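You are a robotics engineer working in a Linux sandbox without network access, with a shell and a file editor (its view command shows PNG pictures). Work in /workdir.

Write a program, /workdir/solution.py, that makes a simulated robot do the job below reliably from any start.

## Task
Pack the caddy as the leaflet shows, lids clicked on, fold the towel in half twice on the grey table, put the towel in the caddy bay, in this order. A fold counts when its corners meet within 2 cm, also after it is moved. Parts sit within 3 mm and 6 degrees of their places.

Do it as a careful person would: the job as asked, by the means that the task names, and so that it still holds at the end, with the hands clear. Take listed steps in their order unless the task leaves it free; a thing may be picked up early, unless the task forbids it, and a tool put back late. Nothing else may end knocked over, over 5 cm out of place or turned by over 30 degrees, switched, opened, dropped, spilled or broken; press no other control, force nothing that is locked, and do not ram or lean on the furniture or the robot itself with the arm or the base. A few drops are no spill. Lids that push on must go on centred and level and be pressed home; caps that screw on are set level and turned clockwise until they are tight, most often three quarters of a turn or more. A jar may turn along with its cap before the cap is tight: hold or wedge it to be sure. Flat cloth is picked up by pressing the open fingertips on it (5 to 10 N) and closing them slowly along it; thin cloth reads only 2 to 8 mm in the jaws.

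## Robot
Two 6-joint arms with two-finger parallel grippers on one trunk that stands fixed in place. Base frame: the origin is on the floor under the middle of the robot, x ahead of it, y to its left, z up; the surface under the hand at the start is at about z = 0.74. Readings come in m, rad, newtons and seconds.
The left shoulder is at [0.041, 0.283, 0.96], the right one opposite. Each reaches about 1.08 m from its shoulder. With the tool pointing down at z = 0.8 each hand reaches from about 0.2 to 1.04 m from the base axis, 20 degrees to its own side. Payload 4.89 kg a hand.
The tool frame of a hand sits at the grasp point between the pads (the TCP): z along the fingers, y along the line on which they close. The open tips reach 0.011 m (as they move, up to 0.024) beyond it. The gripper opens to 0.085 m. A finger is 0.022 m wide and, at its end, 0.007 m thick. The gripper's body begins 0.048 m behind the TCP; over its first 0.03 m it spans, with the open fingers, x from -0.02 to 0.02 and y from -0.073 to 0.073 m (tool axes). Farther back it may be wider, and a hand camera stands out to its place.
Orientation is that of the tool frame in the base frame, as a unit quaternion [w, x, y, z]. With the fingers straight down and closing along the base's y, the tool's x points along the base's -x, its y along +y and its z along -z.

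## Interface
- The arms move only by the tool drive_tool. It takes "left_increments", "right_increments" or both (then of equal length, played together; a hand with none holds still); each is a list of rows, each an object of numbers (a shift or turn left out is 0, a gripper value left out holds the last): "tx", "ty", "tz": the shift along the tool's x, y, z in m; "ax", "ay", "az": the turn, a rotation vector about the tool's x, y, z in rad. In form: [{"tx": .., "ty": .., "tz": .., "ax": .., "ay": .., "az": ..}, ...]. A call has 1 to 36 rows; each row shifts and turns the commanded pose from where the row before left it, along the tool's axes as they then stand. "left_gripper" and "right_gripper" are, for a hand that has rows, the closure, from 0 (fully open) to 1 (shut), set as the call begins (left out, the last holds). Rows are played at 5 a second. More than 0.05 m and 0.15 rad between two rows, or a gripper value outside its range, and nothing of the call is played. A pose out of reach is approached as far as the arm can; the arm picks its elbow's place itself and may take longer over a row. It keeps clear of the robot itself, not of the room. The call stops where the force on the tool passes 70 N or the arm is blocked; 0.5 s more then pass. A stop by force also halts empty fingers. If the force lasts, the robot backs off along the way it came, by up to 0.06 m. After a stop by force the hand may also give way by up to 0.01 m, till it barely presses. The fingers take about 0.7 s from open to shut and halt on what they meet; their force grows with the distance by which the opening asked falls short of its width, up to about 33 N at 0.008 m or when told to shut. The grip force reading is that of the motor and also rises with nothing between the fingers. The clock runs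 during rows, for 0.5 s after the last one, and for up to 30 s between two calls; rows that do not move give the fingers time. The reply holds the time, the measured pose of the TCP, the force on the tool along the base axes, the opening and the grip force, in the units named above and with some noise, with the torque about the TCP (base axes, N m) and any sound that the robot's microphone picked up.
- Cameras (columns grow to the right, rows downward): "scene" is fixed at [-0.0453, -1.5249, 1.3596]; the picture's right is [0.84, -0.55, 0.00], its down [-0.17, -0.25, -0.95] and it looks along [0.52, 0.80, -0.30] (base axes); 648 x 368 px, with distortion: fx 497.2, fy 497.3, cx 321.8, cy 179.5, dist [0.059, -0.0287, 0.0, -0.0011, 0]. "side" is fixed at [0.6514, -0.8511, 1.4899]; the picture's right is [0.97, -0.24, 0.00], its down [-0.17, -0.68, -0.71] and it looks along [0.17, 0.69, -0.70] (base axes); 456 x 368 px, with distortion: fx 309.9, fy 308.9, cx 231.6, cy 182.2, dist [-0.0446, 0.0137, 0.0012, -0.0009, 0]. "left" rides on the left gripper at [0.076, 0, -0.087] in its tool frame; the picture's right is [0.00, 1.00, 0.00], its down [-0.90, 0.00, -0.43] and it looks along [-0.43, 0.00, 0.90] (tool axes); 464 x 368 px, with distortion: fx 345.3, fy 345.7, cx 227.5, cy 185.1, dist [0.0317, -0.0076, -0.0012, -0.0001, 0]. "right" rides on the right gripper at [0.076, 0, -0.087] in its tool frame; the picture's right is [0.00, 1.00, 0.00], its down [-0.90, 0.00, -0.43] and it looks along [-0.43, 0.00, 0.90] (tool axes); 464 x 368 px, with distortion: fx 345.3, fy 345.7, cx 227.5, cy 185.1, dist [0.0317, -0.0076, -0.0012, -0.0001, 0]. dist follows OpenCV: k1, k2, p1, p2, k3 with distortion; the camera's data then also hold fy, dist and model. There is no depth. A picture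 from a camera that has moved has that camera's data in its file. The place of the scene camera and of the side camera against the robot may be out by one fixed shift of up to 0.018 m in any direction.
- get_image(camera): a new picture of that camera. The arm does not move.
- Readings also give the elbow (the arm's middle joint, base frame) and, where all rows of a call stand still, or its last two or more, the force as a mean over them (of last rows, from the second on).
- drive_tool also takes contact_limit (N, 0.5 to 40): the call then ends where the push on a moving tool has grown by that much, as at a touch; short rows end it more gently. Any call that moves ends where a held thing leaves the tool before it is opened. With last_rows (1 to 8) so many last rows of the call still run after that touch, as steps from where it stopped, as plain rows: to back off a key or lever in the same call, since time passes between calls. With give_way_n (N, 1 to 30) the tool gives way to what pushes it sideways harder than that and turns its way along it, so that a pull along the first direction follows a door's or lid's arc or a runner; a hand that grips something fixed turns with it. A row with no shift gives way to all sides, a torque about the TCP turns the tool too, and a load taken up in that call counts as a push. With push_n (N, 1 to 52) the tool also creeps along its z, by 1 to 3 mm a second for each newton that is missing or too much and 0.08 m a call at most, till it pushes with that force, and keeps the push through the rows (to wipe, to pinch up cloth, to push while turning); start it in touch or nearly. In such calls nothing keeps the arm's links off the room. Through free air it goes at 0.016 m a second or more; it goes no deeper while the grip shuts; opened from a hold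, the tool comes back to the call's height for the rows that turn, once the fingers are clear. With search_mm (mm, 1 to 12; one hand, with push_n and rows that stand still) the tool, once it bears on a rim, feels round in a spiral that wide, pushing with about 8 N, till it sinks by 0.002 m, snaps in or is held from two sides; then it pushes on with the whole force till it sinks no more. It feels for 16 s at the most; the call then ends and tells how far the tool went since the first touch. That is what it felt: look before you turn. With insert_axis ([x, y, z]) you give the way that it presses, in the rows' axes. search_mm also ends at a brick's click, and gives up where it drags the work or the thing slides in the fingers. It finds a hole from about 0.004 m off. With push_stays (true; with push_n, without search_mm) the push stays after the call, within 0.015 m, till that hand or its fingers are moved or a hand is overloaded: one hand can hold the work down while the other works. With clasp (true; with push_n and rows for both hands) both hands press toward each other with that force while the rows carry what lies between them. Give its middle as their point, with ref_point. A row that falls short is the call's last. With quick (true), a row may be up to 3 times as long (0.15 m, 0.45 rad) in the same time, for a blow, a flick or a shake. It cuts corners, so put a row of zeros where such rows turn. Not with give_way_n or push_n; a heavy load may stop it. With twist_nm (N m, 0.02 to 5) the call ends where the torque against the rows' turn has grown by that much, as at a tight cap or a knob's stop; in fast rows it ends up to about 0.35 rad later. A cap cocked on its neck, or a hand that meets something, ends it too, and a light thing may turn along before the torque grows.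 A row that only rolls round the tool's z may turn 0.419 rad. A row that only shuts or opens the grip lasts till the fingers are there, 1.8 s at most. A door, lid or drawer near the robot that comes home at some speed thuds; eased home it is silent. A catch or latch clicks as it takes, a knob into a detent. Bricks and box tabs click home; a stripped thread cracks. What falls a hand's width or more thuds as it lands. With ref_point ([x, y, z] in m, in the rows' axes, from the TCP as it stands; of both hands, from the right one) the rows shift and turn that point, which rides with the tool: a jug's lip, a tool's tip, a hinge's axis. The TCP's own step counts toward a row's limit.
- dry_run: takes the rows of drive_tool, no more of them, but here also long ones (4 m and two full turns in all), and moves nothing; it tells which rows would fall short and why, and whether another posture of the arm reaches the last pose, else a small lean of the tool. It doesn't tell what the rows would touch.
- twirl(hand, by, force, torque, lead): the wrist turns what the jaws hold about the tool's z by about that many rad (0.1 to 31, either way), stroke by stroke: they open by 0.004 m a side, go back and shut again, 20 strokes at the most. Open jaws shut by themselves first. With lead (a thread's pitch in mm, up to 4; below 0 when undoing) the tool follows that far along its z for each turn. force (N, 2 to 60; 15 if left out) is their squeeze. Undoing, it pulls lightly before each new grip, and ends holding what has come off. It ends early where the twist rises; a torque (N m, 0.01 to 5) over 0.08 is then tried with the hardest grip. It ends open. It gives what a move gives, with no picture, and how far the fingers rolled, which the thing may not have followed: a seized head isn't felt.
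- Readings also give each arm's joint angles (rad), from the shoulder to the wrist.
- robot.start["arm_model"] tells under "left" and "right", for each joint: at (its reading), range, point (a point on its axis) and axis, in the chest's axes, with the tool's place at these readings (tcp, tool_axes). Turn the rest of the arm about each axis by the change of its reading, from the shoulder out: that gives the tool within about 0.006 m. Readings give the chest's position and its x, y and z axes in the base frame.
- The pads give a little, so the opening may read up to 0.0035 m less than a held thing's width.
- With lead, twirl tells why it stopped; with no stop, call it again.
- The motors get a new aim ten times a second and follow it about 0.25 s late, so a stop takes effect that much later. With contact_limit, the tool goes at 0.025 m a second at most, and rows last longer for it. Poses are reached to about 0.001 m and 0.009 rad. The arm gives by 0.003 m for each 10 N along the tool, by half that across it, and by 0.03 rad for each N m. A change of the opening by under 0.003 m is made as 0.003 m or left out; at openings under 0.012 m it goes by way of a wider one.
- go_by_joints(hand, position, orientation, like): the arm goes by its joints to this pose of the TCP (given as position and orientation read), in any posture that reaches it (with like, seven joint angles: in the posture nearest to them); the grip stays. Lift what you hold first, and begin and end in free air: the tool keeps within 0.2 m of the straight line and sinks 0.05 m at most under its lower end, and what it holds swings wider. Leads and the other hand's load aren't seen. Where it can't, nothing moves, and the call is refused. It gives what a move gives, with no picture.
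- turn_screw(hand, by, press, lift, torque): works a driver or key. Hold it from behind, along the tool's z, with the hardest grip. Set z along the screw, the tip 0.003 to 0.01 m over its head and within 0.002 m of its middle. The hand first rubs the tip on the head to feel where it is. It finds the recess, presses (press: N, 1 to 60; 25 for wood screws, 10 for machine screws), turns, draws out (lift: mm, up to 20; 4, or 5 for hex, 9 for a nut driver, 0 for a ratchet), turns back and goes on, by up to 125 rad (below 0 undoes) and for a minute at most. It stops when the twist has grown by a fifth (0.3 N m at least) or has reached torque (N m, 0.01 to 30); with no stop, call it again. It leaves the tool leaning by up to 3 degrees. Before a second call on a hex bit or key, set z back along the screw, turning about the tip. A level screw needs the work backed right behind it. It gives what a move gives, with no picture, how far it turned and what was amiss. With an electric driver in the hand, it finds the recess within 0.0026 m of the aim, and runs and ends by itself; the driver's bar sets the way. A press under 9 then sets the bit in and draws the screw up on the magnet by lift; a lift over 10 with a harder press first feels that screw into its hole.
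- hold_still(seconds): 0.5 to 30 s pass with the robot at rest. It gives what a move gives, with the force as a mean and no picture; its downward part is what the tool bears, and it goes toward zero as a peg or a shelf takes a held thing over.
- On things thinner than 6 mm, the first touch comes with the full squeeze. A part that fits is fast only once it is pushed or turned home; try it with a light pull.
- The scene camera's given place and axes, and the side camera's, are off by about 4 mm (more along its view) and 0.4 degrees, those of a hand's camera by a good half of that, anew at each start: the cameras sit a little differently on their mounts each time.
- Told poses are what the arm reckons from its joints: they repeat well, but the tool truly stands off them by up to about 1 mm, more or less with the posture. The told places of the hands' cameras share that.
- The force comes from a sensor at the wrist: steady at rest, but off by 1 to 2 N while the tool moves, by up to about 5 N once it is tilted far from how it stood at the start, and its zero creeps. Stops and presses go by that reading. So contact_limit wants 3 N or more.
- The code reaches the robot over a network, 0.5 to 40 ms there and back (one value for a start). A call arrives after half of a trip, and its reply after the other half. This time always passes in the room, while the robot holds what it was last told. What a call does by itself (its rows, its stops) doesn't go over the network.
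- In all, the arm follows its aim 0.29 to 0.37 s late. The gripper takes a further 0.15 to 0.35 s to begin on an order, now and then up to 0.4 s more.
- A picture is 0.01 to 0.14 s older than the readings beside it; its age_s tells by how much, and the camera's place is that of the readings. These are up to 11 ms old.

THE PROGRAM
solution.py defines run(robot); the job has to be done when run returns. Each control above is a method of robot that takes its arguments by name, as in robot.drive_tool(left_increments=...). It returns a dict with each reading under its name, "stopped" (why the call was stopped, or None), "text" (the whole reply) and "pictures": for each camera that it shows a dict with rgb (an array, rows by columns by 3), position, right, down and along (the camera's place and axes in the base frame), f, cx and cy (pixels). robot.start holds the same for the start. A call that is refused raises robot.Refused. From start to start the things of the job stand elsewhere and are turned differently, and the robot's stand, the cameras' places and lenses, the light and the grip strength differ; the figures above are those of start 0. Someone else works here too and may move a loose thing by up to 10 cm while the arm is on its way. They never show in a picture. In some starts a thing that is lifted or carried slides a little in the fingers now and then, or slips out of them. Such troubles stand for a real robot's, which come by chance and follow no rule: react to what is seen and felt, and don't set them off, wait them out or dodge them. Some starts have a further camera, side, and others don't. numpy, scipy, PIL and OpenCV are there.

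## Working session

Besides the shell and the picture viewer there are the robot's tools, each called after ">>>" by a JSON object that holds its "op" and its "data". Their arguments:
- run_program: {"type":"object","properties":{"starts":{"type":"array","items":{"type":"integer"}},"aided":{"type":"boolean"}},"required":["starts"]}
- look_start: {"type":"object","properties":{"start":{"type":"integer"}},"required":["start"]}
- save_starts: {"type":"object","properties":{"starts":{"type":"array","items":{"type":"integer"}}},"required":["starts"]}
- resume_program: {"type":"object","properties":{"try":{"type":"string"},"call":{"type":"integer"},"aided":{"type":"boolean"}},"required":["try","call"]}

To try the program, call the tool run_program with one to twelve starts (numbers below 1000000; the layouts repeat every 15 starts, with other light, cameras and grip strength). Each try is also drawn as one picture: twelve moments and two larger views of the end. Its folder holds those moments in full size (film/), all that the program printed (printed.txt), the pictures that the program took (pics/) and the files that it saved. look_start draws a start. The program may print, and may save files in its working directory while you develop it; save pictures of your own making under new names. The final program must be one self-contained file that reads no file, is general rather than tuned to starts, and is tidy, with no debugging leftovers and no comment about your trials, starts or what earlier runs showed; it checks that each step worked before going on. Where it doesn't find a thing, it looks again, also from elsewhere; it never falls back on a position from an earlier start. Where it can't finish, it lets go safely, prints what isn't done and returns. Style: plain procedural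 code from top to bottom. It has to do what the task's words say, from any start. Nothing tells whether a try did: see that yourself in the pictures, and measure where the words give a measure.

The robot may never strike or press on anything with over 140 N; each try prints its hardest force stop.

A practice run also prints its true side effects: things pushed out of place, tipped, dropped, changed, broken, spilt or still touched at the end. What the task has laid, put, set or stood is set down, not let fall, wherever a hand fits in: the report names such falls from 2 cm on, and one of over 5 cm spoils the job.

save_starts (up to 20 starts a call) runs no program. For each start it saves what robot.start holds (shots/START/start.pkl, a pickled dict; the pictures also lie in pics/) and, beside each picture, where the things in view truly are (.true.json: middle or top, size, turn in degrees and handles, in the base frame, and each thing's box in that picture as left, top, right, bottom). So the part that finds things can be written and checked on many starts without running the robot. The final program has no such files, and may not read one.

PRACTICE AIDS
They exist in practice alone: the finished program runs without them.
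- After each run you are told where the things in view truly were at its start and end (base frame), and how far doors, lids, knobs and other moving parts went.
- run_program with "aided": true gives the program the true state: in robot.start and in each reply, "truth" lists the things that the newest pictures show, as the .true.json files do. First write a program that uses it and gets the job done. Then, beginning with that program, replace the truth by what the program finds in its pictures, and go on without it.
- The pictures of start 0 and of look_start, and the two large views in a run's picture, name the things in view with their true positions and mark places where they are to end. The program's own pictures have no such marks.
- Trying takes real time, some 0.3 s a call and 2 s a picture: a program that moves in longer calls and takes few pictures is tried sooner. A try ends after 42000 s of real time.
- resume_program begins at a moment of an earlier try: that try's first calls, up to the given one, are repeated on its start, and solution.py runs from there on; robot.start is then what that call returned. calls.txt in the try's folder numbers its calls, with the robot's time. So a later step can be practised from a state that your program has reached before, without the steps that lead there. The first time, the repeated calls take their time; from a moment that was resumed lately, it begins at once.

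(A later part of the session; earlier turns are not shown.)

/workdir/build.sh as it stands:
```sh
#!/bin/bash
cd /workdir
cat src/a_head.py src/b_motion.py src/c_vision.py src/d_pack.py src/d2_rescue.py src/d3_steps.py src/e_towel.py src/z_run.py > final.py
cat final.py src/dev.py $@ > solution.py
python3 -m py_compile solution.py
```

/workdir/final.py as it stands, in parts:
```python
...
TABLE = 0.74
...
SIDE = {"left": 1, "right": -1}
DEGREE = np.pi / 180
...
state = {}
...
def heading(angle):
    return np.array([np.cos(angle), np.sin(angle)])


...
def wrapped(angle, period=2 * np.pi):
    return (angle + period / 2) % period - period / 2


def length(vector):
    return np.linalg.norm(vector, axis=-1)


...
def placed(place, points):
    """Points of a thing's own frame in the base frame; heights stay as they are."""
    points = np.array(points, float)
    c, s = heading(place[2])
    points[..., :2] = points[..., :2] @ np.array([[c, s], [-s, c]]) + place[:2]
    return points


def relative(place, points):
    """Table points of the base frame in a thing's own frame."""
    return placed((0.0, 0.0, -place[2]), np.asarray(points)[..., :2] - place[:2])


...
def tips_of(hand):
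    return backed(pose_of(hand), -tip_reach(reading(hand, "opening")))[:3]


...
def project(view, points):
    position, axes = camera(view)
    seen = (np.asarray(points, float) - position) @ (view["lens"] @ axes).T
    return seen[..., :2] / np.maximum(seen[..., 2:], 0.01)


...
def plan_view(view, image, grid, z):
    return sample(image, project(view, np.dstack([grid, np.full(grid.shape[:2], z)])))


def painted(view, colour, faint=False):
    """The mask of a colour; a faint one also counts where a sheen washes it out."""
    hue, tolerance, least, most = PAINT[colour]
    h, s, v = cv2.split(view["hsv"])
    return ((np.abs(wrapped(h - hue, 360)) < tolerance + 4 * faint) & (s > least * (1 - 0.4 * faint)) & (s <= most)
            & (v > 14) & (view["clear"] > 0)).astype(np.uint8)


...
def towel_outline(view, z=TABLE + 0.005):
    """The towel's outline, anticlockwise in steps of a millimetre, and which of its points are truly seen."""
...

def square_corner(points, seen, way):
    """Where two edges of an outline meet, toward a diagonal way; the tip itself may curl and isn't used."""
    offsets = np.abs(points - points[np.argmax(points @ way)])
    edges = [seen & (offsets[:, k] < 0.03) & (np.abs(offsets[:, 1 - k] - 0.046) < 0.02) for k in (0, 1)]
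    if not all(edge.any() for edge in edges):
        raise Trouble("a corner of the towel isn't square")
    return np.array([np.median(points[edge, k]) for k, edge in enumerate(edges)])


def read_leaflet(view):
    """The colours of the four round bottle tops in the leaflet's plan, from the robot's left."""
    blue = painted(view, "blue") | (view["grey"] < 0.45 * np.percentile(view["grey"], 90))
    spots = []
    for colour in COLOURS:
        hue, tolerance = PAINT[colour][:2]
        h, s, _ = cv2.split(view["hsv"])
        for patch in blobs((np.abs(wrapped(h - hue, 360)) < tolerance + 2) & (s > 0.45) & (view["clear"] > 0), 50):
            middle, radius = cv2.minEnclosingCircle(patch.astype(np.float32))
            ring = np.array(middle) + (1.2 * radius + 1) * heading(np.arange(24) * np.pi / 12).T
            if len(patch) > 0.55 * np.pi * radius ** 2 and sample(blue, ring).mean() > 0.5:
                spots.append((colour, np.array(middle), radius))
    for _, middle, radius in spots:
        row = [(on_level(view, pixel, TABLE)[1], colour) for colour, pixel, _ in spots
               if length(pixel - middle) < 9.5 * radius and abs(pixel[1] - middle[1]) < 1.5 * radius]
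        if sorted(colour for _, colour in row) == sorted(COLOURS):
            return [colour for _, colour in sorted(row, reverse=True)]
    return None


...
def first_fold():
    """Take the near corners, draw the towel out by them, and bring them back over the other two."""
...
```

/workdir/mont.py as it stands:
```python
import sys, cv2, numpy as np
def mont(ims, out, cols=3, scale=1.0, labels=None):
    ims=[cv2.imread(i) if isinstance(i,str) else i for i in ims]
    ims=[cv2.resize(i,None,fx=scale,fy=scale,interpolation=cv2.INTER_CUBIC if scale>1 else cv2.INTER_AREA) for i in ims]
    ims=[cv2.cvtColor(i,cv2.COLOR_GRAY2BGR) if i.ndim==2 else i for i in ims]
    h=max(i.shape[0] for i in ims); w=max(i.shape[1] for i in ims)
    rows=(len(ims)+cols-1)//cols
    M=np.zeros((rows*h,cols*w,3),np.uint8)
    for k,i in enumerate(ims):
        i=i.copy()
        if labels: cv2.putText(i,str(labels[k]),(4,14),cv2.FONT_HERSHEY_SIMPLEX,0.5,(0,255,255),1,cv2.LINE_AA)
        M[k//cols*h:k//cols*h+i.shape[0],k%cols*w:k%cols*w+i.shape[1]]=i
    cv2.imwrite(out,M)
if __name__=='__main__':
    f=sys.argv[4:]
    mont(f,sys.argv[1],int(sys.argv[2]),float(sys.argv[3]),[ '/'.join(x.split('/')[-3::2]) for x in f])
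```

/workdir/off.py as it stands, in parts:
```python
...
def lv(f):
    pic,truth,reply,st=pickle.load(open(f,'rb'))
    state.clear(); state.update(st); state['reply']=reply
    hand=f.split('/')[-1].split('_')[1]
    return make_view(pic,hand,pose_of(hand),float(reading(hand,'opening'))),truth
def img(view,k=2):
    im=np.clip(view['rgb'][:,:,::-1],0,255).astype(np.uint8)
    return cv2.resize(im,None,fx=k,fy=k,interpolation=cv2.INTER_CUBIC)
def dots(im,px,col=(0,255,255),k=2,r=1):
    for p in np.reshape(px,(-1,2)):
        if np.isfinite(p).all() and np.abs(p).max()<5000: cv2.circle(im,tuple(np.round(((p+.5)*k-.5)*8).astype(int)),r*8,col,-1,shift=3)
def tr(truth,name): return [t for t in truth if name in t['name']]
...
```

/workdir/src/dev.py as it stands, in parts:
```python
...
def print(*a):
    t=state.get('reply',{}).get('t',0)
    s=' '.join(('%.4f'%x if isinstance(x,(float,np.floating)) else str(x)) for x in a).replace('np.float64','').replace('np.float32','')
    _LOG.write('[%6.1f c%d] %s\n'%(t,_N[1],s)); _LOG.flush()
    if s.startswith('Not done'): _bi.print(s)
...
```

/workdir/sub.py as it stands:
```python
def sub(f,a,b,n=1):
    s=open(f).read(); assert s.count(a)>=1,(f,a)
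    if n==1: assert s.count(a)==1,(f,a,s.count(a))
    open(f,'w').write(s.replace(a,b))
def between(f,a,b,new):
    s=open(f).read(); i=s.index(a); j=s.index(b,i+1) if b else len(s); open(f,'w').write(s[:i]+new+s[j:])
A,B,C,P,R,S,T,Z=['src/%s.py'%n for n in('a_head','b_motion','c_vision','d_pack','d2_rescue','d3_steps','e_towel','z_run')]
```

```bash
cd /workdir && cat off.py | head -40; ls runs/021_start95 | sed -n 20,70p | tr '\n' ' '
```

```text
import pickle,cv2,numpy as np,glob,sys
np.set_printoptions(precision=4,suppress=True,linewidth=200)
exec(open('/workdir/final.py').read())
from mont import mont
def lv(f):
    pic,truth,reply,st=pickle.load(open(f,'rb'))
    state.clear(); state.update(st); state['reply']=reply
    hand=f.split('/')[-1].split('_')[1]
    return make_view(pic,hand,pose_of(hand),float(reading(hand,'opening'))),truth
def img(view,k=2):
    im=np.clip(view['rgb'][:,:,::-1],0,255).astype(np.uint8)
    return cv2.resize(im,None,fx=k,fy=k,interpolation=cv2.INTER_CUBIC)
def dots(im,px,col=(0,255,255),k=2,r=1):
    for p in np.reshape(px,(-1,2)):
        if np.isfinite(p).all() and np.abs(p).max()<5000: cv2.circle(im,tuple(np.round(((p+.5)*k-.5)*8).astype(int)),r*8,col,-1,shift=3)
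def tr(truth,name): return [t for t in truth if name in t['name']]
note=peek=lambda *a:None
056_right_lay_triangle.pkl 058_right_edge_near.pkl 065_scene_pinched.png 068_scene_hang2.png 070_scene_draped.png 074_left_survey.pkl 076_right_survey.pkl 077_right_hem.png 079_scene_under.png 084_left_clasped.png 085_right_clasped.png 086_scene_clasped.png 089_scene_hang2.png 091_scene_draped.png 093_left_first_fold.pkl 094_right_first_fold.pkl 095_scene_back.png 097_scene_over.png 099_scene_opened.png 102_right_survey.pkl 103_right_fold1.png 106_scene_under.png 111_left_clasped.png 112_scene_clasped.png 114_scene_crimp.png 116_scene_bent.png 118_right_edge_near.pkl 126_scene_pinched.png 129_scene_over.png 133_right_farletgo.png 135_scene_opened.png 138_right_survey.pkl 139_right_fold2.png 141_left_under.png 146_right_clasped.png 147_left_clasped.png 150_left_inbay.png 154_right_stow_towel.pkl 155_right_end.png calls.txt film film.png log.txt pics printed.txt solution.py 
```

```bash
cd /workdir && cat > t_k.py <<'E'
exec(open('off.py').read())
ims=[]
for s in sys.argv[2:]:
    for f in sorted(glob.glob(f'runs/{sys.argv[1]}_start{s}/*first_fold.pkl'))[-2:]:
        v,t=lv(f); im=img(v,1); T=tr(t,'towel')
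        if T: dots(im,project(v,np.array(T[0]['own_corners'])),k=1,r=3)
        dots(im,project(v,[(state['edge'],y,TABLE) for y in np.arange(-.3,.4,.01)]),(255,255,0),1)
        ims.append(im)
mont(ims,'v/a.png',4,1)
E
python3 t_k.py 021 95 91 85 93
```

```text
(no output)
```

View /workdir/v/a.png

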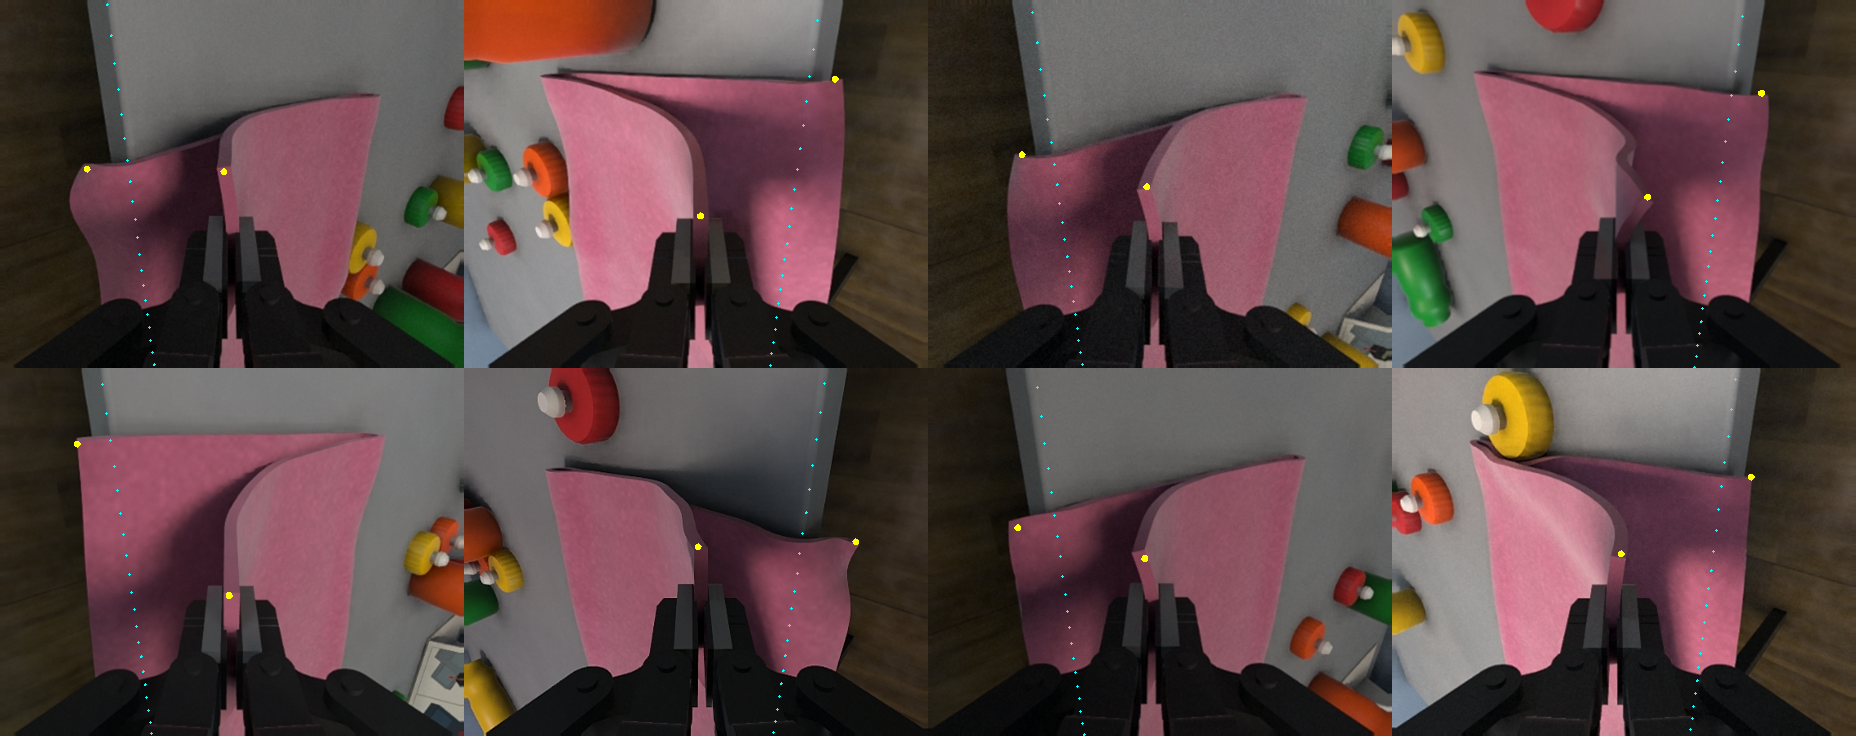

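```bash
cd /workdir && cat > t_q.py <<'E'
import re,sys,glob,numpy as np
for d in sys.argv[1:]:
  for f in sorted(glob.glob(f'runs/{d}*/log.txt')):
    L=open(f).read().split('\n'); on=False; out=[]
    for l in L:
        if 'PEEK fold1' in l and 'not seen' not in l:
            c=np.array(eval(re.search(r'\[\[.*?\]\]',l).group(0))); 
            up=[0,1] if c[:2,2].sum()>c[2:,2].sum() else [3,2]
            if length:=0: pass
            ul,ur=sorted(up,key=lambda k:-c[k,1]); order=[3-ur,ur,ul,3-ul]; on=True; out.append(f.split('/')[1])
        if not on: continue
        if 'rectangle' in l and len(out)<3: pass
        m=re.search(r'PEEK (.*?) (\[\[.*?\]\]).*tips (.*)',l)
        if m and m.group(1) in('fold1','clasped','over','opened','fold2','end'):
            c=np.array(eval(m.group(2)))[order]; t=eval(m.group(3)); tag=m.group(1)
            if tag=='fold1': out.append('f1 dR %d dL %d'%(c[1,1]-c[0,1],c[2,1]-c[3,1])); n=0
            elif tag=='clasped' and n==0: out.append('| clasp 3rd %d top %d'%(c[2,1]-t[0][1],c[3,1]-t[0][1])); n=1
            elif tag=='over': out.append('| over tip %d u%s'%(c[0,1]-t[0][1],(c[0,1]-c[1:,1]).tolist()))
            elif tag in('opened','fold2'): out.append('| %s u%s'%(tag[:2],(c[0,1]-c[1:,1]).tolist())+(' v%s'%(c[0,0]-c[1:,0]).tolist() if tag=='fold2' else ''))
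            elif tag=='end': out.append('| end u%s v%s'%((c[1:,0]-c[0,0]).tolist(),(c[0,1]-c[1:,1]).tolist())); print(' '.join(out).replace(', ',',')); out=[]; on=False
E
python3 t_q.py 019 021
```

```text
019_start72 f1 dR 3 dL -1 | clasp 3rd 15 top 16 | over tip -27 u[-3,-14,-5] | op u[-3,-15,-1] | fo u[-2,-3,10] v[9,6,2] | end u[-1,3,3] v[3,-2,-3]
019_start78 f1 dR 4 dL 0 | clasp 3rd 19 top 18 | over tip -26 u[-5,-12,-4] | op u[-4,-12,0] | fo u[-4,-5,7] v[10,7,0] | end u[-7,-3,2] v[3,7,0]
019_start79 f1 dR 0 dL -1 | clasp 3rd 5 top 1 | over tip -13 u[-1,-14,-8] | op u[-1,-12,-6] | fo u[0,12,6] v[10,8,9] | end u[-3,12,-5] v[4,-4,-5]
019_start82 f1 dR 4 dL 1 | clasp 3rd 18 top 15 | over tip -25 u[-5,-13,-7] | op u[-4,-12,-1] | fo u[-5,-4,7] v[8,4,-3] | op u[-4,7,9] | end u[-6,9,0] v[4,-3,-10]
021_start85 f1 dR -11 dL -13 | clasp 3rd 9 top 22 | over tip -14 u[11,-11,11] | op u[12,2,15] | fo u[11,14,15] v[-10,-4,-7] | end u[8,11,9] v[-18,-10,-19]
021_start86 f1 dR 4 dL 4 | clasp 3rd 6 top 0 | over tip -19 u[-3,-16,-18] | op u[-3,0,-5] | fo u[-3,14,0] v[5,2,9] | end u[-8,15,-4] v[3,-3,-4]
021_start87 f1 dR 4 dL 3 | clasp 3rd 18 top 11 | over tip -20 u[-4,-7,-7] | op u[-5,-9,-1] | fo u[-5,11,9] v[7,-2,1] | end u[-7,14,-3] v[4,-8,-5]
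021_start88 f1 dR -7 dL -7 | clasp 3rd -4 top 1 | over tip -12 u[7,-21,-9] | op u[6,-19,-14] | fo u[8,5,-5] v[-5,8,5] | op u[5,5,-15] | end u[10,5,-11] v[-7,2,-3]
021_start91 f1 dR 11 dL 8 | clasp 3rd 8 top 4 | over tip -28 u[-10,-23,-24] | op u[-10,-8,-18] | fo u[-10,-2,-19] v[5,-4,14] | op u[-12,-2,-25] | end u[-13,-1,-30] v[-9,-31,-14]
021_start92 f1 dR 4 dL 5 | clasp 3rd 9 top 1 | over tip -18 u[-3,-12,-15] | op u[-3,1,-6] | fo u[-4,8,-7] v[2,-6,2] | end u[-3,19,2] v[1,-9,-215]
021_start93 f1 dR 3 dL 4 | clasp 3rd 15 top 8 | over tip -28 u[-3,-17,-16] | op u[-2,-11,-9] | fo u[-2,-5,-5] v[3,-1,-2] | end u[-6,-1,-14] v[0,-3,-4]
021_start94 f1 dR 2 dL 1 | clasp 3rd 8 top 5 | over tip -18 u[-2,-15,-11] | op u[-3,-6,3] | fo u[-3,1,10] v[7,11,-1] | end u[-5,9,8] v[0,6,-5]
021_start95 f1 dR 12 dL 14 | clasp 3rd 15 top -1 | over tip -33 u[-11,-21,-30] | op u[-12,-17,-26] | fo u[-12,-1,-17] v[9,5,22] | end u[-14,0,-26] v[0,-9,2]
```

```bash
cd /workdir && cat > t_k.py <<'E'
exec(open('off.py').read())
for run in sys.argv[1:]:
  for d in sorted(glob.glob(f'runs/{run}*')):
    F=sorted(glob.glob(d+'/*first_fold.pkl'))
    for fl,fr in zip(F[::2],F[1::2]):
        o=d[5:8]+'_'+d[-2:]
        for f,hand in((fl,'left'),(fr,'right')):
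            v,t=lv(f); T=tr(t,'towel')
            if not T: continue
            c=np.array(T[0]['own_corners']); s=SIDE[hand]; low=c[np.argsort(c[:,2])[:2]]; low=low[np.argmax(s*low[:,1])]; up=c[np.argsort(c[:,2])[2:]]; up=up[np.argmax(s*up[:,1])]
            try: P,seen=towel_outline(v); sq=square_corner(P,seen,(-1,s))
            except Trouble: continue
            e=state['edge']; ys=[]
            for dx in(-.01,0,.015,.03,.05,.07):
                m=seen&(np.abs(P[:,0]-e-dx)<.002)&(s*(P[:,1]-low[1])>-.03); ys.append(round(1000*(s*P[m,1]).max()-1000*s*low[1]) if m.any() else None)
            xs=[]
            for dy in(.01,.02,.04,.06,.08):
                m=seen&(np.abs(s*(low[1]-P[:,1])-dy)<.002)&(P[:,0]<e+.02); xs.append(round(1000*(e-P[m,0].min())) if m.any() else None)
            o+=' | low x%d z%d side%s hem%s held %d'%(1000*(e-low[0]),1000*(low[2]-TABLE),ys,xs,round(1000*s*(up[1]-tips_of(hand)[1])))
        print(o.replace(', ',','))
E
python3 t_k.py 019 021
```

```text
019_72 | low x11 z-7 side[6,6,6,6,6,6] hem[19,19,20,None,None] held 26 | low x10 z-8 side[3,2,3,3,4,4] hem[19,20,21,None,None] held 26
019_78 | low x8 z-10 side[6,5,5,5,6,6] hem[15,16,16,None,None] held 29 | low x9 z-8 side[3,2,3,3,3,3] hem[18,18,19,None,None] held 26
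019_79 | low x14 z-6 side[4,5,5,5,5,5] hem[17,17,18,None,None] held 31 | low x10 z-9 side[3,3,4,4,4,4] hem[18,19,20,None,None] held 26
019_82 | low x12 z-7 side[6,6,7,7,7,7] hem[20,20,22,None,None] held 28 | low x11 z-6 side[2,2,2,2,3,3] hem[17,18,20,None,None] held 26
019_82 | low x12 z15 side[2,5,7,7,6,5] hem[18,19,20,None,None] held 30 | low x12 z-8 side[2,2,3,4,4,4] hem[19,19,20,None,None] held 27
021_84 | low x26 z-11 side[9,8,8,7,7,15] hem[25,25,None,None,None] held 40 | low x9 z-6 side[2,1,1,1,1,0] hem[16,17,19,21,None] held 26
021_85 | low x13 z1 side[2,2,1,0,-1,-3] hem[16,17,19,21,None] held 25 | low x17 z-23 side[9,6,7,8,9,14] hem[25,27,None,None,None] held 30
021_86 | low x11 z-10 side[9,8,9,9,9,10] hem[20,20,20,None,None] held 27 | low x11 z-7 side[2,2,2,2,2,2] hem[18,19,20,None,None] held 29
021_87 | low x15 z-19 side[6,5,5,6,6,6] hem[29,30,None,None,None] held 27 | low x10 z-6 side[1,-1,-1,-3,-10,-20] hem[18,20,23,None,None] held 26
021_87 | low x14 z-6 side[2,1,3,3,3,3] hem[21,21,22,None,None] held 27 | low x10 z-2 side[1,0,1,2,-1,-18] hem[14,15,17,None,None] held 25
021_88 | low x11 z-5 side[3,3,4,3,3,2] hem[18,18,20,None,None] held 27 | low x15 z-19 side[5,4,5,6,8,13] hem[28,28,None,None,None] held 34
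021_88 | low x10 z-3 side[3,3,3,3,3,3] hem[16,16,18,None,None] held 27 | low x13 z-9 side[3,3,3,4,5,6] hem[22,23,23,None,None] held 34
021_91 | low x6 z-21 side[7,6,6,7,7,8] hem[24,25,None,None,None] held 29 | low x9 z-8 side[1,1,1,1,0,0] hem[18,18,20,22,None] held 26
021_92 | low x11 z-23 side[12,12,12,13,15,19] hem[30,28,None,None,None] held 30 | low x9 z-2 side[1,0,0,-1,-3,-8] hem[14,15,18,21,None] held 27
021_92 | low x15 z-9 side[7,6,7,7,7,8] hem[24,24,None,None,None] held 31 | low x10 z-2 side[1,0,0,-1,-2,-6] hem[15,16,18,None,None] held 27
021_93 | low x12 z-20 side[13,12,13,14,14,18] hem[30,29,None,None,None] held 28 | low x9 z-3 side[0,-1,-1,-1,-2,-4] hem[15,17,20,22,None] held 32
021_93 | low x13 z-9 side[9,9,10,10,10,10] hem[23,23,None,None,None] held 28 | low x10 z-3 side[1,0,0,0,0,-1] hem[15,16,18,None,None] held 32
021_94 | low x11 z-8 side[7,7,7,7,7,7] hem[18,18,20,None,None] held 30 | low x10 z-9 side[3,2,3,3,2,2] hem[19,20,21,None,None] held 29
021_95 | low x10 z-24 side[12,10,11,11,14,20] hem[26,24,None,None,None] held 34 | low x8 z-5 side[1,-1,-2,-2,-3,-4] hem[17,19,21,23,None] held 26
```

```bash
cd /workdir && cat > t_j.py <<'E'
exec(open('off.py').read())
ims=[]
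for s in sys.argv[2:]:
    for pat in sys.argv[1].split(','):
        F=sorted(glob.glob(f'runs/{s[:3]}_start{s[4:]}/*{pat}.pkl'))
        if pat=='survey':
            st=sorted(glob.glob(f'runs/{s[:3]}_start{s[4:]}/*fold2.png'))[0]; F=[f for f in F if f<st]
        else: F=F[:1]
        v,t=lv(F[-1]); c=np.array(tr(t,'towel')[0]['own_corners']); m=project(v,c[np.argsort(length(c-np.median(c,0)))[:3]].mean(0)).astype(int)
        k=3; im=img(v,k); dots(im,project(v,c),k=k,r=2); im=cv2.copyMakeBorder(im,200,200,200,200,0)
        ims.append(im[m[1]*k+40:m[1]*k+360,m[0]*k+40:m[0]*k+360])
mont(ims,'v/a.png',6,1)
E
python3 t_j.py survey,stow_towel 019_72 019_82 021_85 021_86 021_87 021_88 021_91 021_93 021_95
```

```text
(no output)
```

View /workdir/v/a.png

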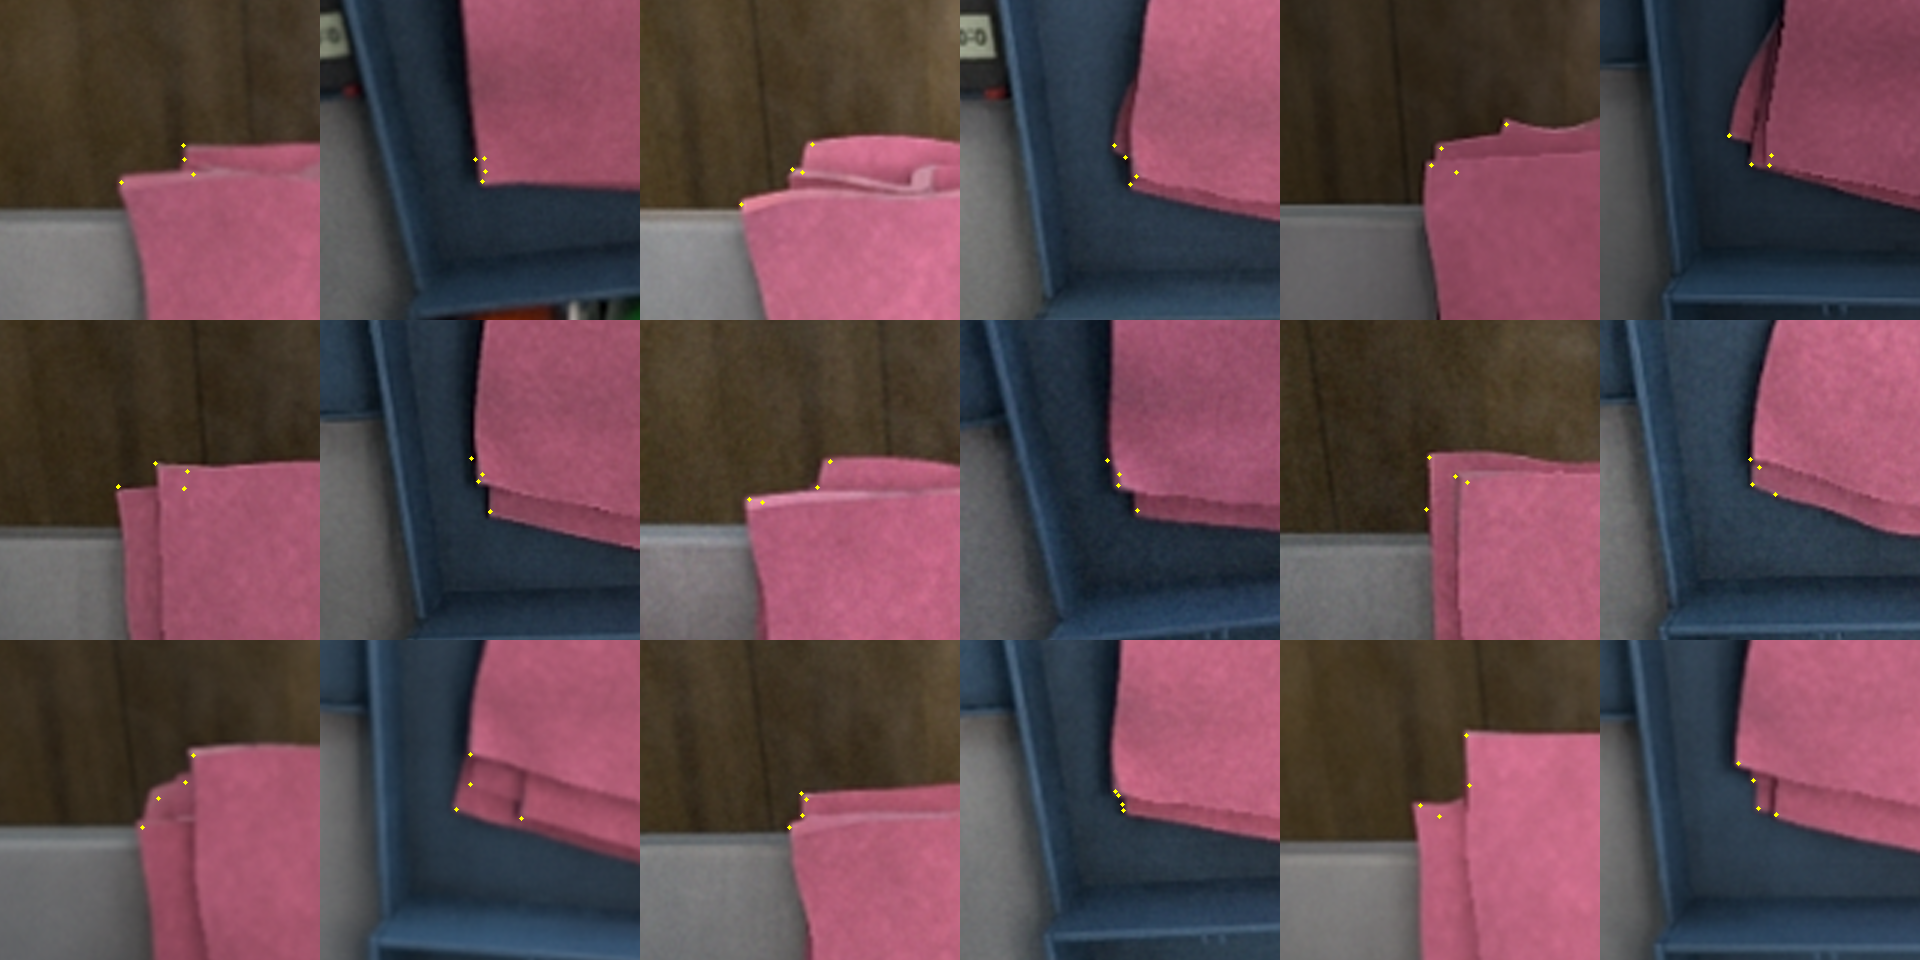

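```bash
cd /workdir && f(){ echo "== $1"; awk -v a=$2 -v b=$3 '{t=substr($0,2,6)+0} t>=a&&t<=b' runs/021_start$1/log.txt | grep -v "stops so far" | sed -e 's/ d \[[^]]*\]//' -e 's/open 0\.[0-9]* top [0-9]*//' -e 's/\([0-9]\.[0-9][0-9][0-9]\)[0-9]*/\1/g' -e 's/array//g' | cut -c1-190; }; f 84 50 93; f 86 54 69; f 91 52 66; f 87 60 111
```

```text
== 84
[  51.8 c33] holding [('left', (0.004), ([ 0.3, -0.7,  0.4]))]
[  54.6 c36] PEEK trailed [[714, 44, 13], [697, -41, 24], [753, 306, 3], [822, 401, 41]]  tips [[820, 400, 41]]
[  54.6 c36] trail length 0.459 [ 0.704 -0.045]
[  56.7 c38] close look [-0.857  0.476]
[  60.7 c40] pressed 0.003 [-0.3 -0.5  2.7]
[  66.0 c45] PEEK pinched [[720, 60, 21], [722, -11, 1], [753, 306, 3], [822, 400, 41]]  tips [[820, 399, 40], [719, -10, 3]]
[  66.0 c45] holding [('left', (0.004), ([ 0.3, -0.1,  0.4])), ('right', (0.), ([0.8, 0.3, 1.9]))]
[  66.0 c45] Trying again: the towel isn't in the fingers
[  87.7 c56] PEEK survey [[828, -3, 22], [760, -43, 3], [742, 173, 3], [776, 273, 3]]  tips []
[  87.7 c56] near corners [0.752 0.259] [ 0.695 -0.019] 0.284 area 0.363
[  87.7 c56] heap corners [(([ 0.821, -0.031]), 100, (0.18)), (([0.775, 0.278 ]), 98, (0.21)), (([0.878 , 0.181]), 99, (0.29)), (([0.687, 0.187]), 123, (0.3)), (([ 0.690, -0.020]), 83, (0.34
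[  91.0 c58] close look [-5.380 -1.918]
[  92.6 c59] Trying again: a move was stopped: stopped in row 4 (left hand): the force on the tool passed its limit at 138 N (the readings are from after the stop); the commanded pose is now
== 86
[  56.3 c36] PEEK trailed [[829, 78, 18], [733, 24, 10], [691, 247, 3], [825, 457, 41]]  tips [[819, 457, 40]]
[  56.3 c36] trail length 0.440 [0.735 0.024]
[  58.8 c38] close look [-2.333  1.111]
[  61.7 c40] pressed 0.031 [-0.6  0.8  4.6]
[  68.6 c46] PEEK pinched [[829, 78, 18], [733, 24, 10], [691, 247, 3], [825, 457, 41]]  tips [[819, 457, 40], [748, 52, 39]]
[  68.6 c46] holding [('left', (0.004), ([-0.4, -0.2,  0. ])), ('right', (0.), ([ 1.2, -1. , 11.4]))]
[  68.6 c46] Trying again: the towel isn't in the fingers
== 91
[  54.0 c36] PEEK trailed [[749, 70, 54], [775, -48, 10], [669, 273, 3], [824, 402, 43]]  tips [[822, 403, 42]]
[  54.0 c36] trail length 0.454 [ 0.775 -0.05 ]
[  56.6 c38] close look [-0.416  1.666]
[  59.4 c40] pressed 0.026 [-0.4  0.2  2.6]
[  65.0 c46] PEEK pinched [[750, 70, 54], [785, -14, 23], [669, 273, 3], [824, 402, 43]]  tips [[822, 401, 42], [785, -12, 26]]
[  65.0 c46] holding [('left', (0.004), ([-0.1, -0.4,  0. ])), ('right', (0.), ([-0.1,  0.6,  0.2]))]
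[  65.0 c46] Trying again: the towel isn't in the fingers
== 87
[  64.4 c45] PEEK pinched [[835, 170, 3], [723, -3, 20], [641, 237, 3], [821, 404, 40]]  tips [[820, 403, 39], [727, 1, 2]]
[  64.4 c45] holding [('left', (0.004), ([-1.1, -0.2,  0.9])), ('right', (0.003), ([0.8, 0.3, 4.5]))]
[  65.6 c46] holding [('left', (0.004), ([-0.5, -0.6, -0.4])), ('right', (0.002), ([0.7, 0. , 0. ]))]
[  70.2 c47] holding [('left', (0.004), ([-0.3, -0.5,  1.3])), ('right', (0.002), ([ 0.3, -0.2,  0.2]))]
[  70.2 c48] PEEK hang2 [[614, 10, -105], [513, -87, 129], [386, 222, -73], [517, 317, 112]]  tips [[516, 317, 112], [516, -86, 109]]
[  73.4 c49] holding [('left', (0.004), ([ 0.1, -0.7,  0.4])), ('right', (0.002), ([ 0.4, -0.1,  0.3]))]
[  73.4 c50] PEEK draped [[653, 10, 3], [852, -87, 30], [636, 209, 3], [857, 316, 12]]  tips [[856, 315, 11], [855, -86, 11]]
[  78.8 c53] holding [('left', (0.004), ([-1.1, -0.6,  2. ]))]
[  80.2 c55] triangle corners [(([0.649, 0.024]), (0.356), 91, (0.12)), (([0.640, 0.209]), (0.239), 91, (0.09))]
[  80.2 c55] beneath False 0.239
[  83.6 c57] close look [2.136 0.075 ]
[  87.5 c59] pressed 0.003 [-0.1  0.   2.3]
[  93.4 c64] PEEK pinched [[651, 26, 3], [851, -97, 15], [679, 205, 3], [856, 317, 21]]  tips [[855, 316, 20], [680, 204, 2]]
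[  93.4 c64] holding [('left', (0.004), ([-0.6, -0.2,  1.6])), ('right', (0.003), ([-0.1,  1.1,  4.5]))]
[  95.0 c65] holding [('left', (0.004), ([ 0. , -0.8,  1. ])), ('right', (0.003), ([ 0.2, -0.6, -0.4]))]
[  99.6 c66] holding [('left', (0.004), ([-0.3, -0.3,  1. ])), ('right', (0.003), ([-0.2,  0.2,  0.4]))]
[  99.6 c67] PEEK hang2 [[534, 158, -92], [488, -108, -94], [514, -82, 288], [515, 131, 287]]  tips [[516, 131, 286], [514, -83, 287]]
[ 103.6 c68] holding [('left', (0.004), ([-0.6, -0.9,  0.4])), ('right', (0.003), ([-0.3,  0.5, -0.2]))]
[ 103.6 c69] PEEK draped [[580, 171, -4], [577, -106, -11], [962, -85, 13], [947, 130, 13]]  tips [[947, 130, 13], [962, -85, 13]]
[ 110.6 c73] near corners [0.579 0.167 ] [ 0.64  -0.172] 0.344 area 0.977
[ 110.6 c73] Trying again: the towel doesn't lie open
```

```bash
cd /workdir && for d in runs/019_* runs/021_*; do echo -n "${d:5}: "; grep -E "hem corners|PEEK (draped|hem)|lower corners|beneath" $d/log.txt | python3 -c "
import sys,re
o=[]
for l in sys.stdin:
    n=[float(x) for x in re.findall(r'-?\d+\.\d*',l[14:])]
    if 'beneath' in l: o.append('B' if 'True' in l else 'b')
    if 'hem corners' in l: o.append('H(%d,%d)'%(595-n[0]*1000,595-n[2]*1000))
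    if 'lower corners' in l: o.append('L(%d,%d)'%(595-n[0]*1000,595-n[2]*1000))
print(' '.join(o))"; done
```

```text
019_start72: b H(25,26) L(19,19)
019_start73: 
019_start74: 
019_start75: 
019_start76: 
019_start77: 
019_start78: b H(32,31) L(16,19)
019_start79: b H(28,29) L(17,20)
019_start80: 
019_start81: 
019_start82: b H(25,28) L(19,17) b H(28,27) L(19,18)
019_start83: 
021_start84: b b H(17,32) H(25,32) L(25,21)
021_start85: b H(38,26) H(37,25) H(37,25) H(37,25) H(34,25) L(20,27)
021_start86: b H(23,26) L(19,18)
021_start87: b b H(8,24) H(23,27) L(27,22) L(21,15)
021_start88: b H(26,23) L(20,27) L(18,22) b
021_start89: B b
021_start90: b
021_start91: b H(31,33) L(27,22)
021_start92: b H(24,29) L(27,18) L(21,17)
021_start93: b H(22,14) H(22,21) L(27,19) L(22,16)
021_start94: b H(31,26) L(18,19) B
021_start95: b H(18,32) L(24,22)
```

```bash
cd /workdir && f(){ echo "== $1"; awk -v a=$2 -v b=$3 '{t=substr($0,2,6)+0} t>=a&&t<=b' runs/021_start$1/log.txt | grep -E "PEEK (pulled|trailed|draped)|trail length|triangle|beneath|near corners|Trying|pressed" | sed -e 's/ d \[[^]]*\]//' -e 's/open 0\.[0-9]* top [0-9]*//' -e 's/\([0-9]\.[0-9][0-9][0-9]\)[0-9]*/\1/g' -e 's/array//g' -e 's/ tips.*//' -e 's/, /,/g' | cut -c1-150; }; f 92 267 470; f 94 259 425; f 88 291 460
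```

```text
== 92
[ 301.5 c179] PEEK pulled out [[833,201,4],[707,106,3],[769,102,3],[786,238,12]] 
[ 306.3 c182] near corners [0.728 0.306] [0.679 0.091] 0.221 area 0.235
[ 312.6 c186] pressed 0.014 [-0.8  0.3  4. ]
[ 333.8 c198] PEEK trailed [[831,203,3],[833,392,38],[883,411,11],[759,226,3]] 
[ 333.8 c198] trail length 0.270 [0.672  0.172]
[ 346.1 c205] pressed 0.003 [-0.7  0.2  2.6]
[ 365.8 c216] PEEK trailed [[842,262,7],[697,166,5],[672,165,3],[795,216,6]] 
[ 365.8 c216] trail length 0.283 [0.644 0.177]
[ 379.6 c223] pressed 0.008 [-0.2  0.4  4.1]
[ 401.7 c235] PEEK trailed [[702,-14,3],[727,113,3],[754,414,22],[671,387,13]] 
[ 401.7 c235] trail length 0.429 [ 0.705 -0.014]
[ 408.0 c239] pressed 0.004 [-0.7 -1.1  3.1]
[ 423.4 c249] PEEK draped [[855,-90,13],[627,-1,10],[815,367,11],[710,255,15]] 
[ 430.2 c254] triangle corners [(([0.622,0.007]),(0.383),96,(0.17)),(([0.873,0.018]),(0.294),164,(0.85)),(([0.888,0.025]),(0.288),23,(1.37)),(([0.715,
[ 443.1 c261] pressed 0.006 [0.1 0.  3.4]
[ 463.9 c273] PEEK trailed [[741,123,3],[751,-53,3],[769,333,3],[817,398,61]] 
[ 463.9 c273] trail length 0.457 [ 0.752 -0.053]
== 94
[ 292.9 c169] PEEK pulled out [[831,186,3],[700,112,11],[681,117,3],[794,147,6]] 
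[ 297.7 c172] near corners [0.703 0.28 ] [0.674 0.121] 0.161 area 0.240
[ 305.2 c176] pressed 0.007 [-0.4 -0.4  3.5]
[ 327.4 c188] PEEK trailed [[872,240,4],[695,125,3],[740,122,8],[813,291,15]] 
[ 327.4 c188] trail length 0.301 [0.694 0.125]
[ 339.8 c195] pressed 0.003 [-0.8 -0.3  3.2]
[ 359.4 c206] PEEK trailed [[807,287,3],[824,398,41],[716,34,8],[720,-57,13]] 
[ 359.4 c206] trail length 0.468 [ 0.72  -0.058]
[ 366.1 c210] pressed 0.003 [-1.   0.5  2.4]
[ 382.4 c220] PEEK draped [[663,208,4],[855,311,14],[620,15,3],[855,-90,30]] 
[ 389.6 c225] triangle corners [(([0.671,0.214]),(0.207),93,(0.13)),(([0.617,0.025]),(0.372),90,(0.11))]
[ 389.6 c225] beneath True 0.207
[ 397.0 c229] pressed 0.003 [-0.6 -0.7  2.9]
[ 413.3 c239] PEEK draped [[962,-85,23],[947,125,14],[661,12,15],[566,-37,2]] 
[ 421.6 c243] near corners [0.595 0.095] [ 0.566 -0.038 ] 0.136 area 0.611
[ 421.6 c243] Trying again: the towel doesn't lie open
== 88
[ 325.9 c195] PEEK pulled out [[804,144,5],[774,153,9],[668,143,3],[789,142,20]] 
[ 330.5 c198] near corners [0.683 0.257] [0.637 0.148] 0.118 area 0.210
[ 338.4 c202] pressed 0.010 [0.5 0.1 4.3]
[ 359.8 c214] PEEK trailed [[804,1,15],[699,63,6],[802,427,20],[723,388,7]] 
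[ 359.8 c214] trail length 0.397 [0.809 0.   ]
[ 372.4 c221] pressed 0.003 [-0.2  0.2  3.3]
[ 390.7 c232] PEEK trailed [[819,401,52],[731,278,3],[708,-49,3],[846,23,7]] 
[ 390.7 c232] trail length 0.463 [ 0.706 -0.047]
[ 396.9 c236] pressed 0.003 [-0.7  0.6  1.3]
[ 412.9 c246] PEEK draped [[853,313,24],[644,207,3],[854,-91,14],[744,-29,3]] 
[ 420.3 c251] triangle corners [(([ 0.740,-0.028]),(0.359),90,(0.14)),(([ 0.802,-0.102]),(0.417),113,(0.28)),(([0.644,0.209]),(0.234),91,(0.11))]
[ 420.3 c251] beneath False 0.233
[ 427.8 c255] pressed 0.003 [-0.2  1.1  1.1]
[ 444.1 c265] PEEK draped [[945,126,26],[960,-90,15],[573,-99,-1],[616,175,3]] 
[ 452.2 c269] near corners [0.614  0.178] [ 0.573 -0.096] 0.277 area 0.914
[ 456.3 c271] Trying again: a corner of the towel isn't square
```

```bash
cd /workdir && cat > e5.py <<'E'
from sub import *
sub(C,'''def square_corner(points, seen, way):
    """Where two edges of an outline meet, toward a diagonal way; the tip itself may curl and isn't used."""
    offsets = np.abs(points - points[np.argmax(points @ way)])
    edges = [seen & (offsets[:, k] < 0.03) & (np.abs(offsets[:, 1 - k] - 0.046) < 0.02) for k in (0, 1)]
''','''def square_corner(points, seen, way, reach=0.066):
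    """Where two edges of an outline meet, toward a diagonal way; the tip itself may curl and isn't used."""
    offsets = np.abs(points - points[np.argmax(points @ way)])
    edges = [seen & (offsets[:, k] < 0.45 * reach) & (np.abs(offsets[:, 1 - k] / reach - 0.7) < 0.3) for k in (0, 1)]
''')
sub(C,'''def read_leaflet(view):''','''def ledge(view, corner, along, inward):
    """How far lower layers of the folded towel stand out under the top one, along an edge from its outline's corner."""
    light = np.log(cv2.GaussianBlur(view["grey"], (0, 0), 0.7) + 8)
    depths, runs = np.arange(0.0, 0.04, 0.0005), np.arange(0.022, 0.06, 0.001)[:, None, None]
    lines = []
    for slant in np.arange(-0.2, 0.21, 0.025):
        points = corner[:2] + runs * along + (depths[:, None] + slant * (runs - 0.022)) * inward
        profile = plan_view(view, light, points, corner[2])
        bend = np.abs(np.median(2 * profile[:, 3:-3] - profile[:, :-6] - profile[:, 6:], axis=0))
        lines.append(bend * plan_view(view, painted(view, "pink"), points, corner[2])[:, :-6].min(0))
    return np.max(lines, axis=0), depths[3:-3]


def read_leaflet(view):''')
E
python3 e5.py && ./build.sh && cat > t_j.py <<'E'
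exec(open('off.py').read())
for s in sys.argv[2:]:
    for pat in sys.argv[1].split(','):
        F=sorted(glob.glob(f'runs/{s[:3]}_start{s[4:]}/*{pat}.pkl'))
        if pat=='survey':
            st=sorted(glob.glob(f'runs/{s[:3]}_start{s[4:]}/*fold2.png'))[0]; F=[f for f in F if f<st]
        else: F=F[:1]
        v,t=lv(F[-1]); c=np.array(tr(t,'towel')[0]['own_corners']); top=c[np.argmax(c[:,2])]; z=TABLE+.028
        P,seen=towel_outline(v,z); (m,sd,a)=cv2.minAreaRect(P.astype(np.float32)); a=wrapped(a*DEGREE,np.pi/2)
        way=(-1,-1) if pat=='survey' else (1,-1)
        k=placed((0,0,a),square_corner(relative((0,0,a),P),seen,way)); ways=[-way[0]*heading(a),-way[1]*heading(a+np.pi/2)]
        for al,inw in(ways,ways[::-1]):
            b,d=ledge(v,np.array([*k,z]),al,inw)
            print(s,pat[:4],'top in %3d'%(1000*(top[:2]-k)@inw-3),' '.join('%2d'%(100*b[i:i+4].max()) for i in range(1,len(b)-3,4)))
E
python3 t_j.py survey,stow_towel 019_72 019_78 019_79 019_82 021_85 021_86 021_87 021_88 021_91 021_93 021_94 021_95
```

```text
019_72 surv top in  -6 14  5  1  1  2  1  1  0  1  1  1  1  0  1  0  0  1  0
019_72 surv top in   7 16  8  7  5  4  2  1  1  1  1  1  1  1  1  1  0  0  0
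019_72 stow top in   0 23 11  4  0  0  0  0  1  0  1  0  0  0  0  0  1  1  0
019_72 stow top in   1  1 11  8  5  1  0  0  0  1  0  0  0  0  1  0  0  0  0
019_78 surv top in  -5 10  4  1  1  1  1  1  1  1  1  1  1  1  1  1  1  1  1
019_78 surv top in  10 13 11 13 19 18 13  7  5  1  1  1  1  1  1  1  1  1  1
019_78 stow top in   0 25 23  9  1  0  0  0  0  0  1  0  0  0  0  0  1  1  0
019_78 stow top in  -2  9 13  7  0  0  0  0  1  1  0  0  0  1  1  1  1  1  1
019_79 surv top in   1 20 14  5  1  1  1  1  1  1  0  1  1  0  0  0  0  0  0
019_79 surv top in   1 12 15  9  3  0  1  1  0  0  1  1  1  0  0  1  0  1  1
019_79 stow top in   0 14 10  2  1  0  0  0  0  0  0  0  0  0  0  0  0  0  0
019_79 stow top in  13 11 11  7  8  6  7  4  0  0  0  0  1  1  1  1  0  0  0
019_82 surv top in  -7  1  1  0  1  1  0  0  0  1  1  0  1  1  0  1  1  1  1
019_82 surv top in  14  4  6 10 16 19 18 17 14  3  1  1  1  0  1  1  1  1  1
019_82 stow top in   2 17  8  2  1  0  0  0  0  0  0  0  0  0  0  0  0  1  0
019_82 stow top in   7  7  7  7  7  6  2  1  1  0  1  1  0  0  0  0  0  0  0
021_85 surv top in  -3 23  9  2  1  1  1  1  0  1  1  1  1  1  1  0  0  1  0
021_85 surv top in   9  2  2  9 15 15 12  2  1  1  1  1  0  1  0  1  1  1  1
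021_85 stow top in   2 27 26 15  6  2  0  0  0  1  0  0  0  0  0  0  0  0  0
021_85 stow top in  -1  9 11  9  5  0  0  0  0  0  0  0  0  1  0  0  0  0  0
021_86 surv top in   5  5  7 19 21 15 12  1  2  1  1  1  1  1  1  1  0  1  2
021_86 surv top in   0 12  5  1  1  1  1  1  1  1  1  1  1  0  0  0  1  1  1
021_86 stow top in   2 24 21  7  0  1  1  0  1  1  0  0  0  0  0  0  0  0  0
021_86 stow top in  14  7  9  4  4  7  9  8  8  3  1  0  1  1  0  0  1  1  0
021_87 surv top in   0 17 18 14  3  2  2  2  2  2  2  1  1  1  1  1  1  1  1
021_87 surv top in   7  4 10 16 18 11  4  1  1  0  1  1  1  1  1  1  1  1  1
021_87 stow top in   1 15  9  1  1  0  1  1  1  1  1  1  0  0  0  1  0  0  0
021_87 stow top in  11 12  6  7  9  9  8  6  2  1  1  0  1  1  1  1  1  0  0
021_88 surv top in   4 15 24 25 20  4  1  1  1  1  1  1  1  1  1  1  1  1  1
021_88 surv top in   2 15 17  9  2  1  1  1  1  1  1  1  1  1  0  1  1  1  1
021_88 stow top in  -3  2  1  0  1  1  0  0  0  0  1  1  0  1  1  1  1  0  1
021_88 stow top in  18  0  0 11  8  3  5  9  9  8  4  0  0  0  1  1  1  0  0
021_91 surv top in  11 11  7  4 15 20 22 15  7  1  1  1  1  1  1  0  0  0  1
021_91 surv top in   0 13  2  1  1  0  1  1  0  0  0  1  1  0  1  0  1  1  0
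021_91 stow top in   1  6 15 10  3  0  0  0  0  0  0  0  0  0  0  0  0  0  0
021_91 stow top in  22  6  7  7  6  4  3  1  1  6  8 10  9  7  5  1  0  1  0
021_93 surv top in   0 11 18 13  6  1  1  1  0  0  0  0  0  1  1  1  0  1  1
021_93 surv top in   6 12  9 12 12  8  3  1  1  0  1  1  1  1  1  1  1  0  1
021_93 stow top in   0 14  4  0  0  0  0  0  0  0  0  1  0  0  0  0  0  0  0
021_93 stow top in   9 12 12  7  8  7  5  3  1  0  0  0  1  0  0  0  0  0  0
021_94 surv top in  -5 15 17  9  2  1  1  1  1  1  1  2  1  1  1  1  0  1  1
021_94 surv top in   9 15 11  9 13 15 12  8  2  1  1  1  1  2  2  1  1  2  1
021_94 stow top in   3 23 15  5  1  0  1  0  0  0  1  1  1  1  0  1  1  1  1
021_94 stow top in   0  9  9  5  1  1  1  0  1  0  0  0  1  1  1  0  1  1  1
021_95 surv top in  11  8 13  4  3 12 15 12  8  2  1  1  1  1  1  1  1  1  0
021_95 surv top in   0 39 11  1  1  0  0  1  0  1  0  1  1  1  1  1  1  1  1
021_95 stow top in   0 16  7  2  1  0  0  0  0  0  0  0  0  0  0  0  0  0  0
021_95 stow top in  20  8 12  5  2  1  2  5  7  8  6  5  2  0  1  0  0  0  0
```

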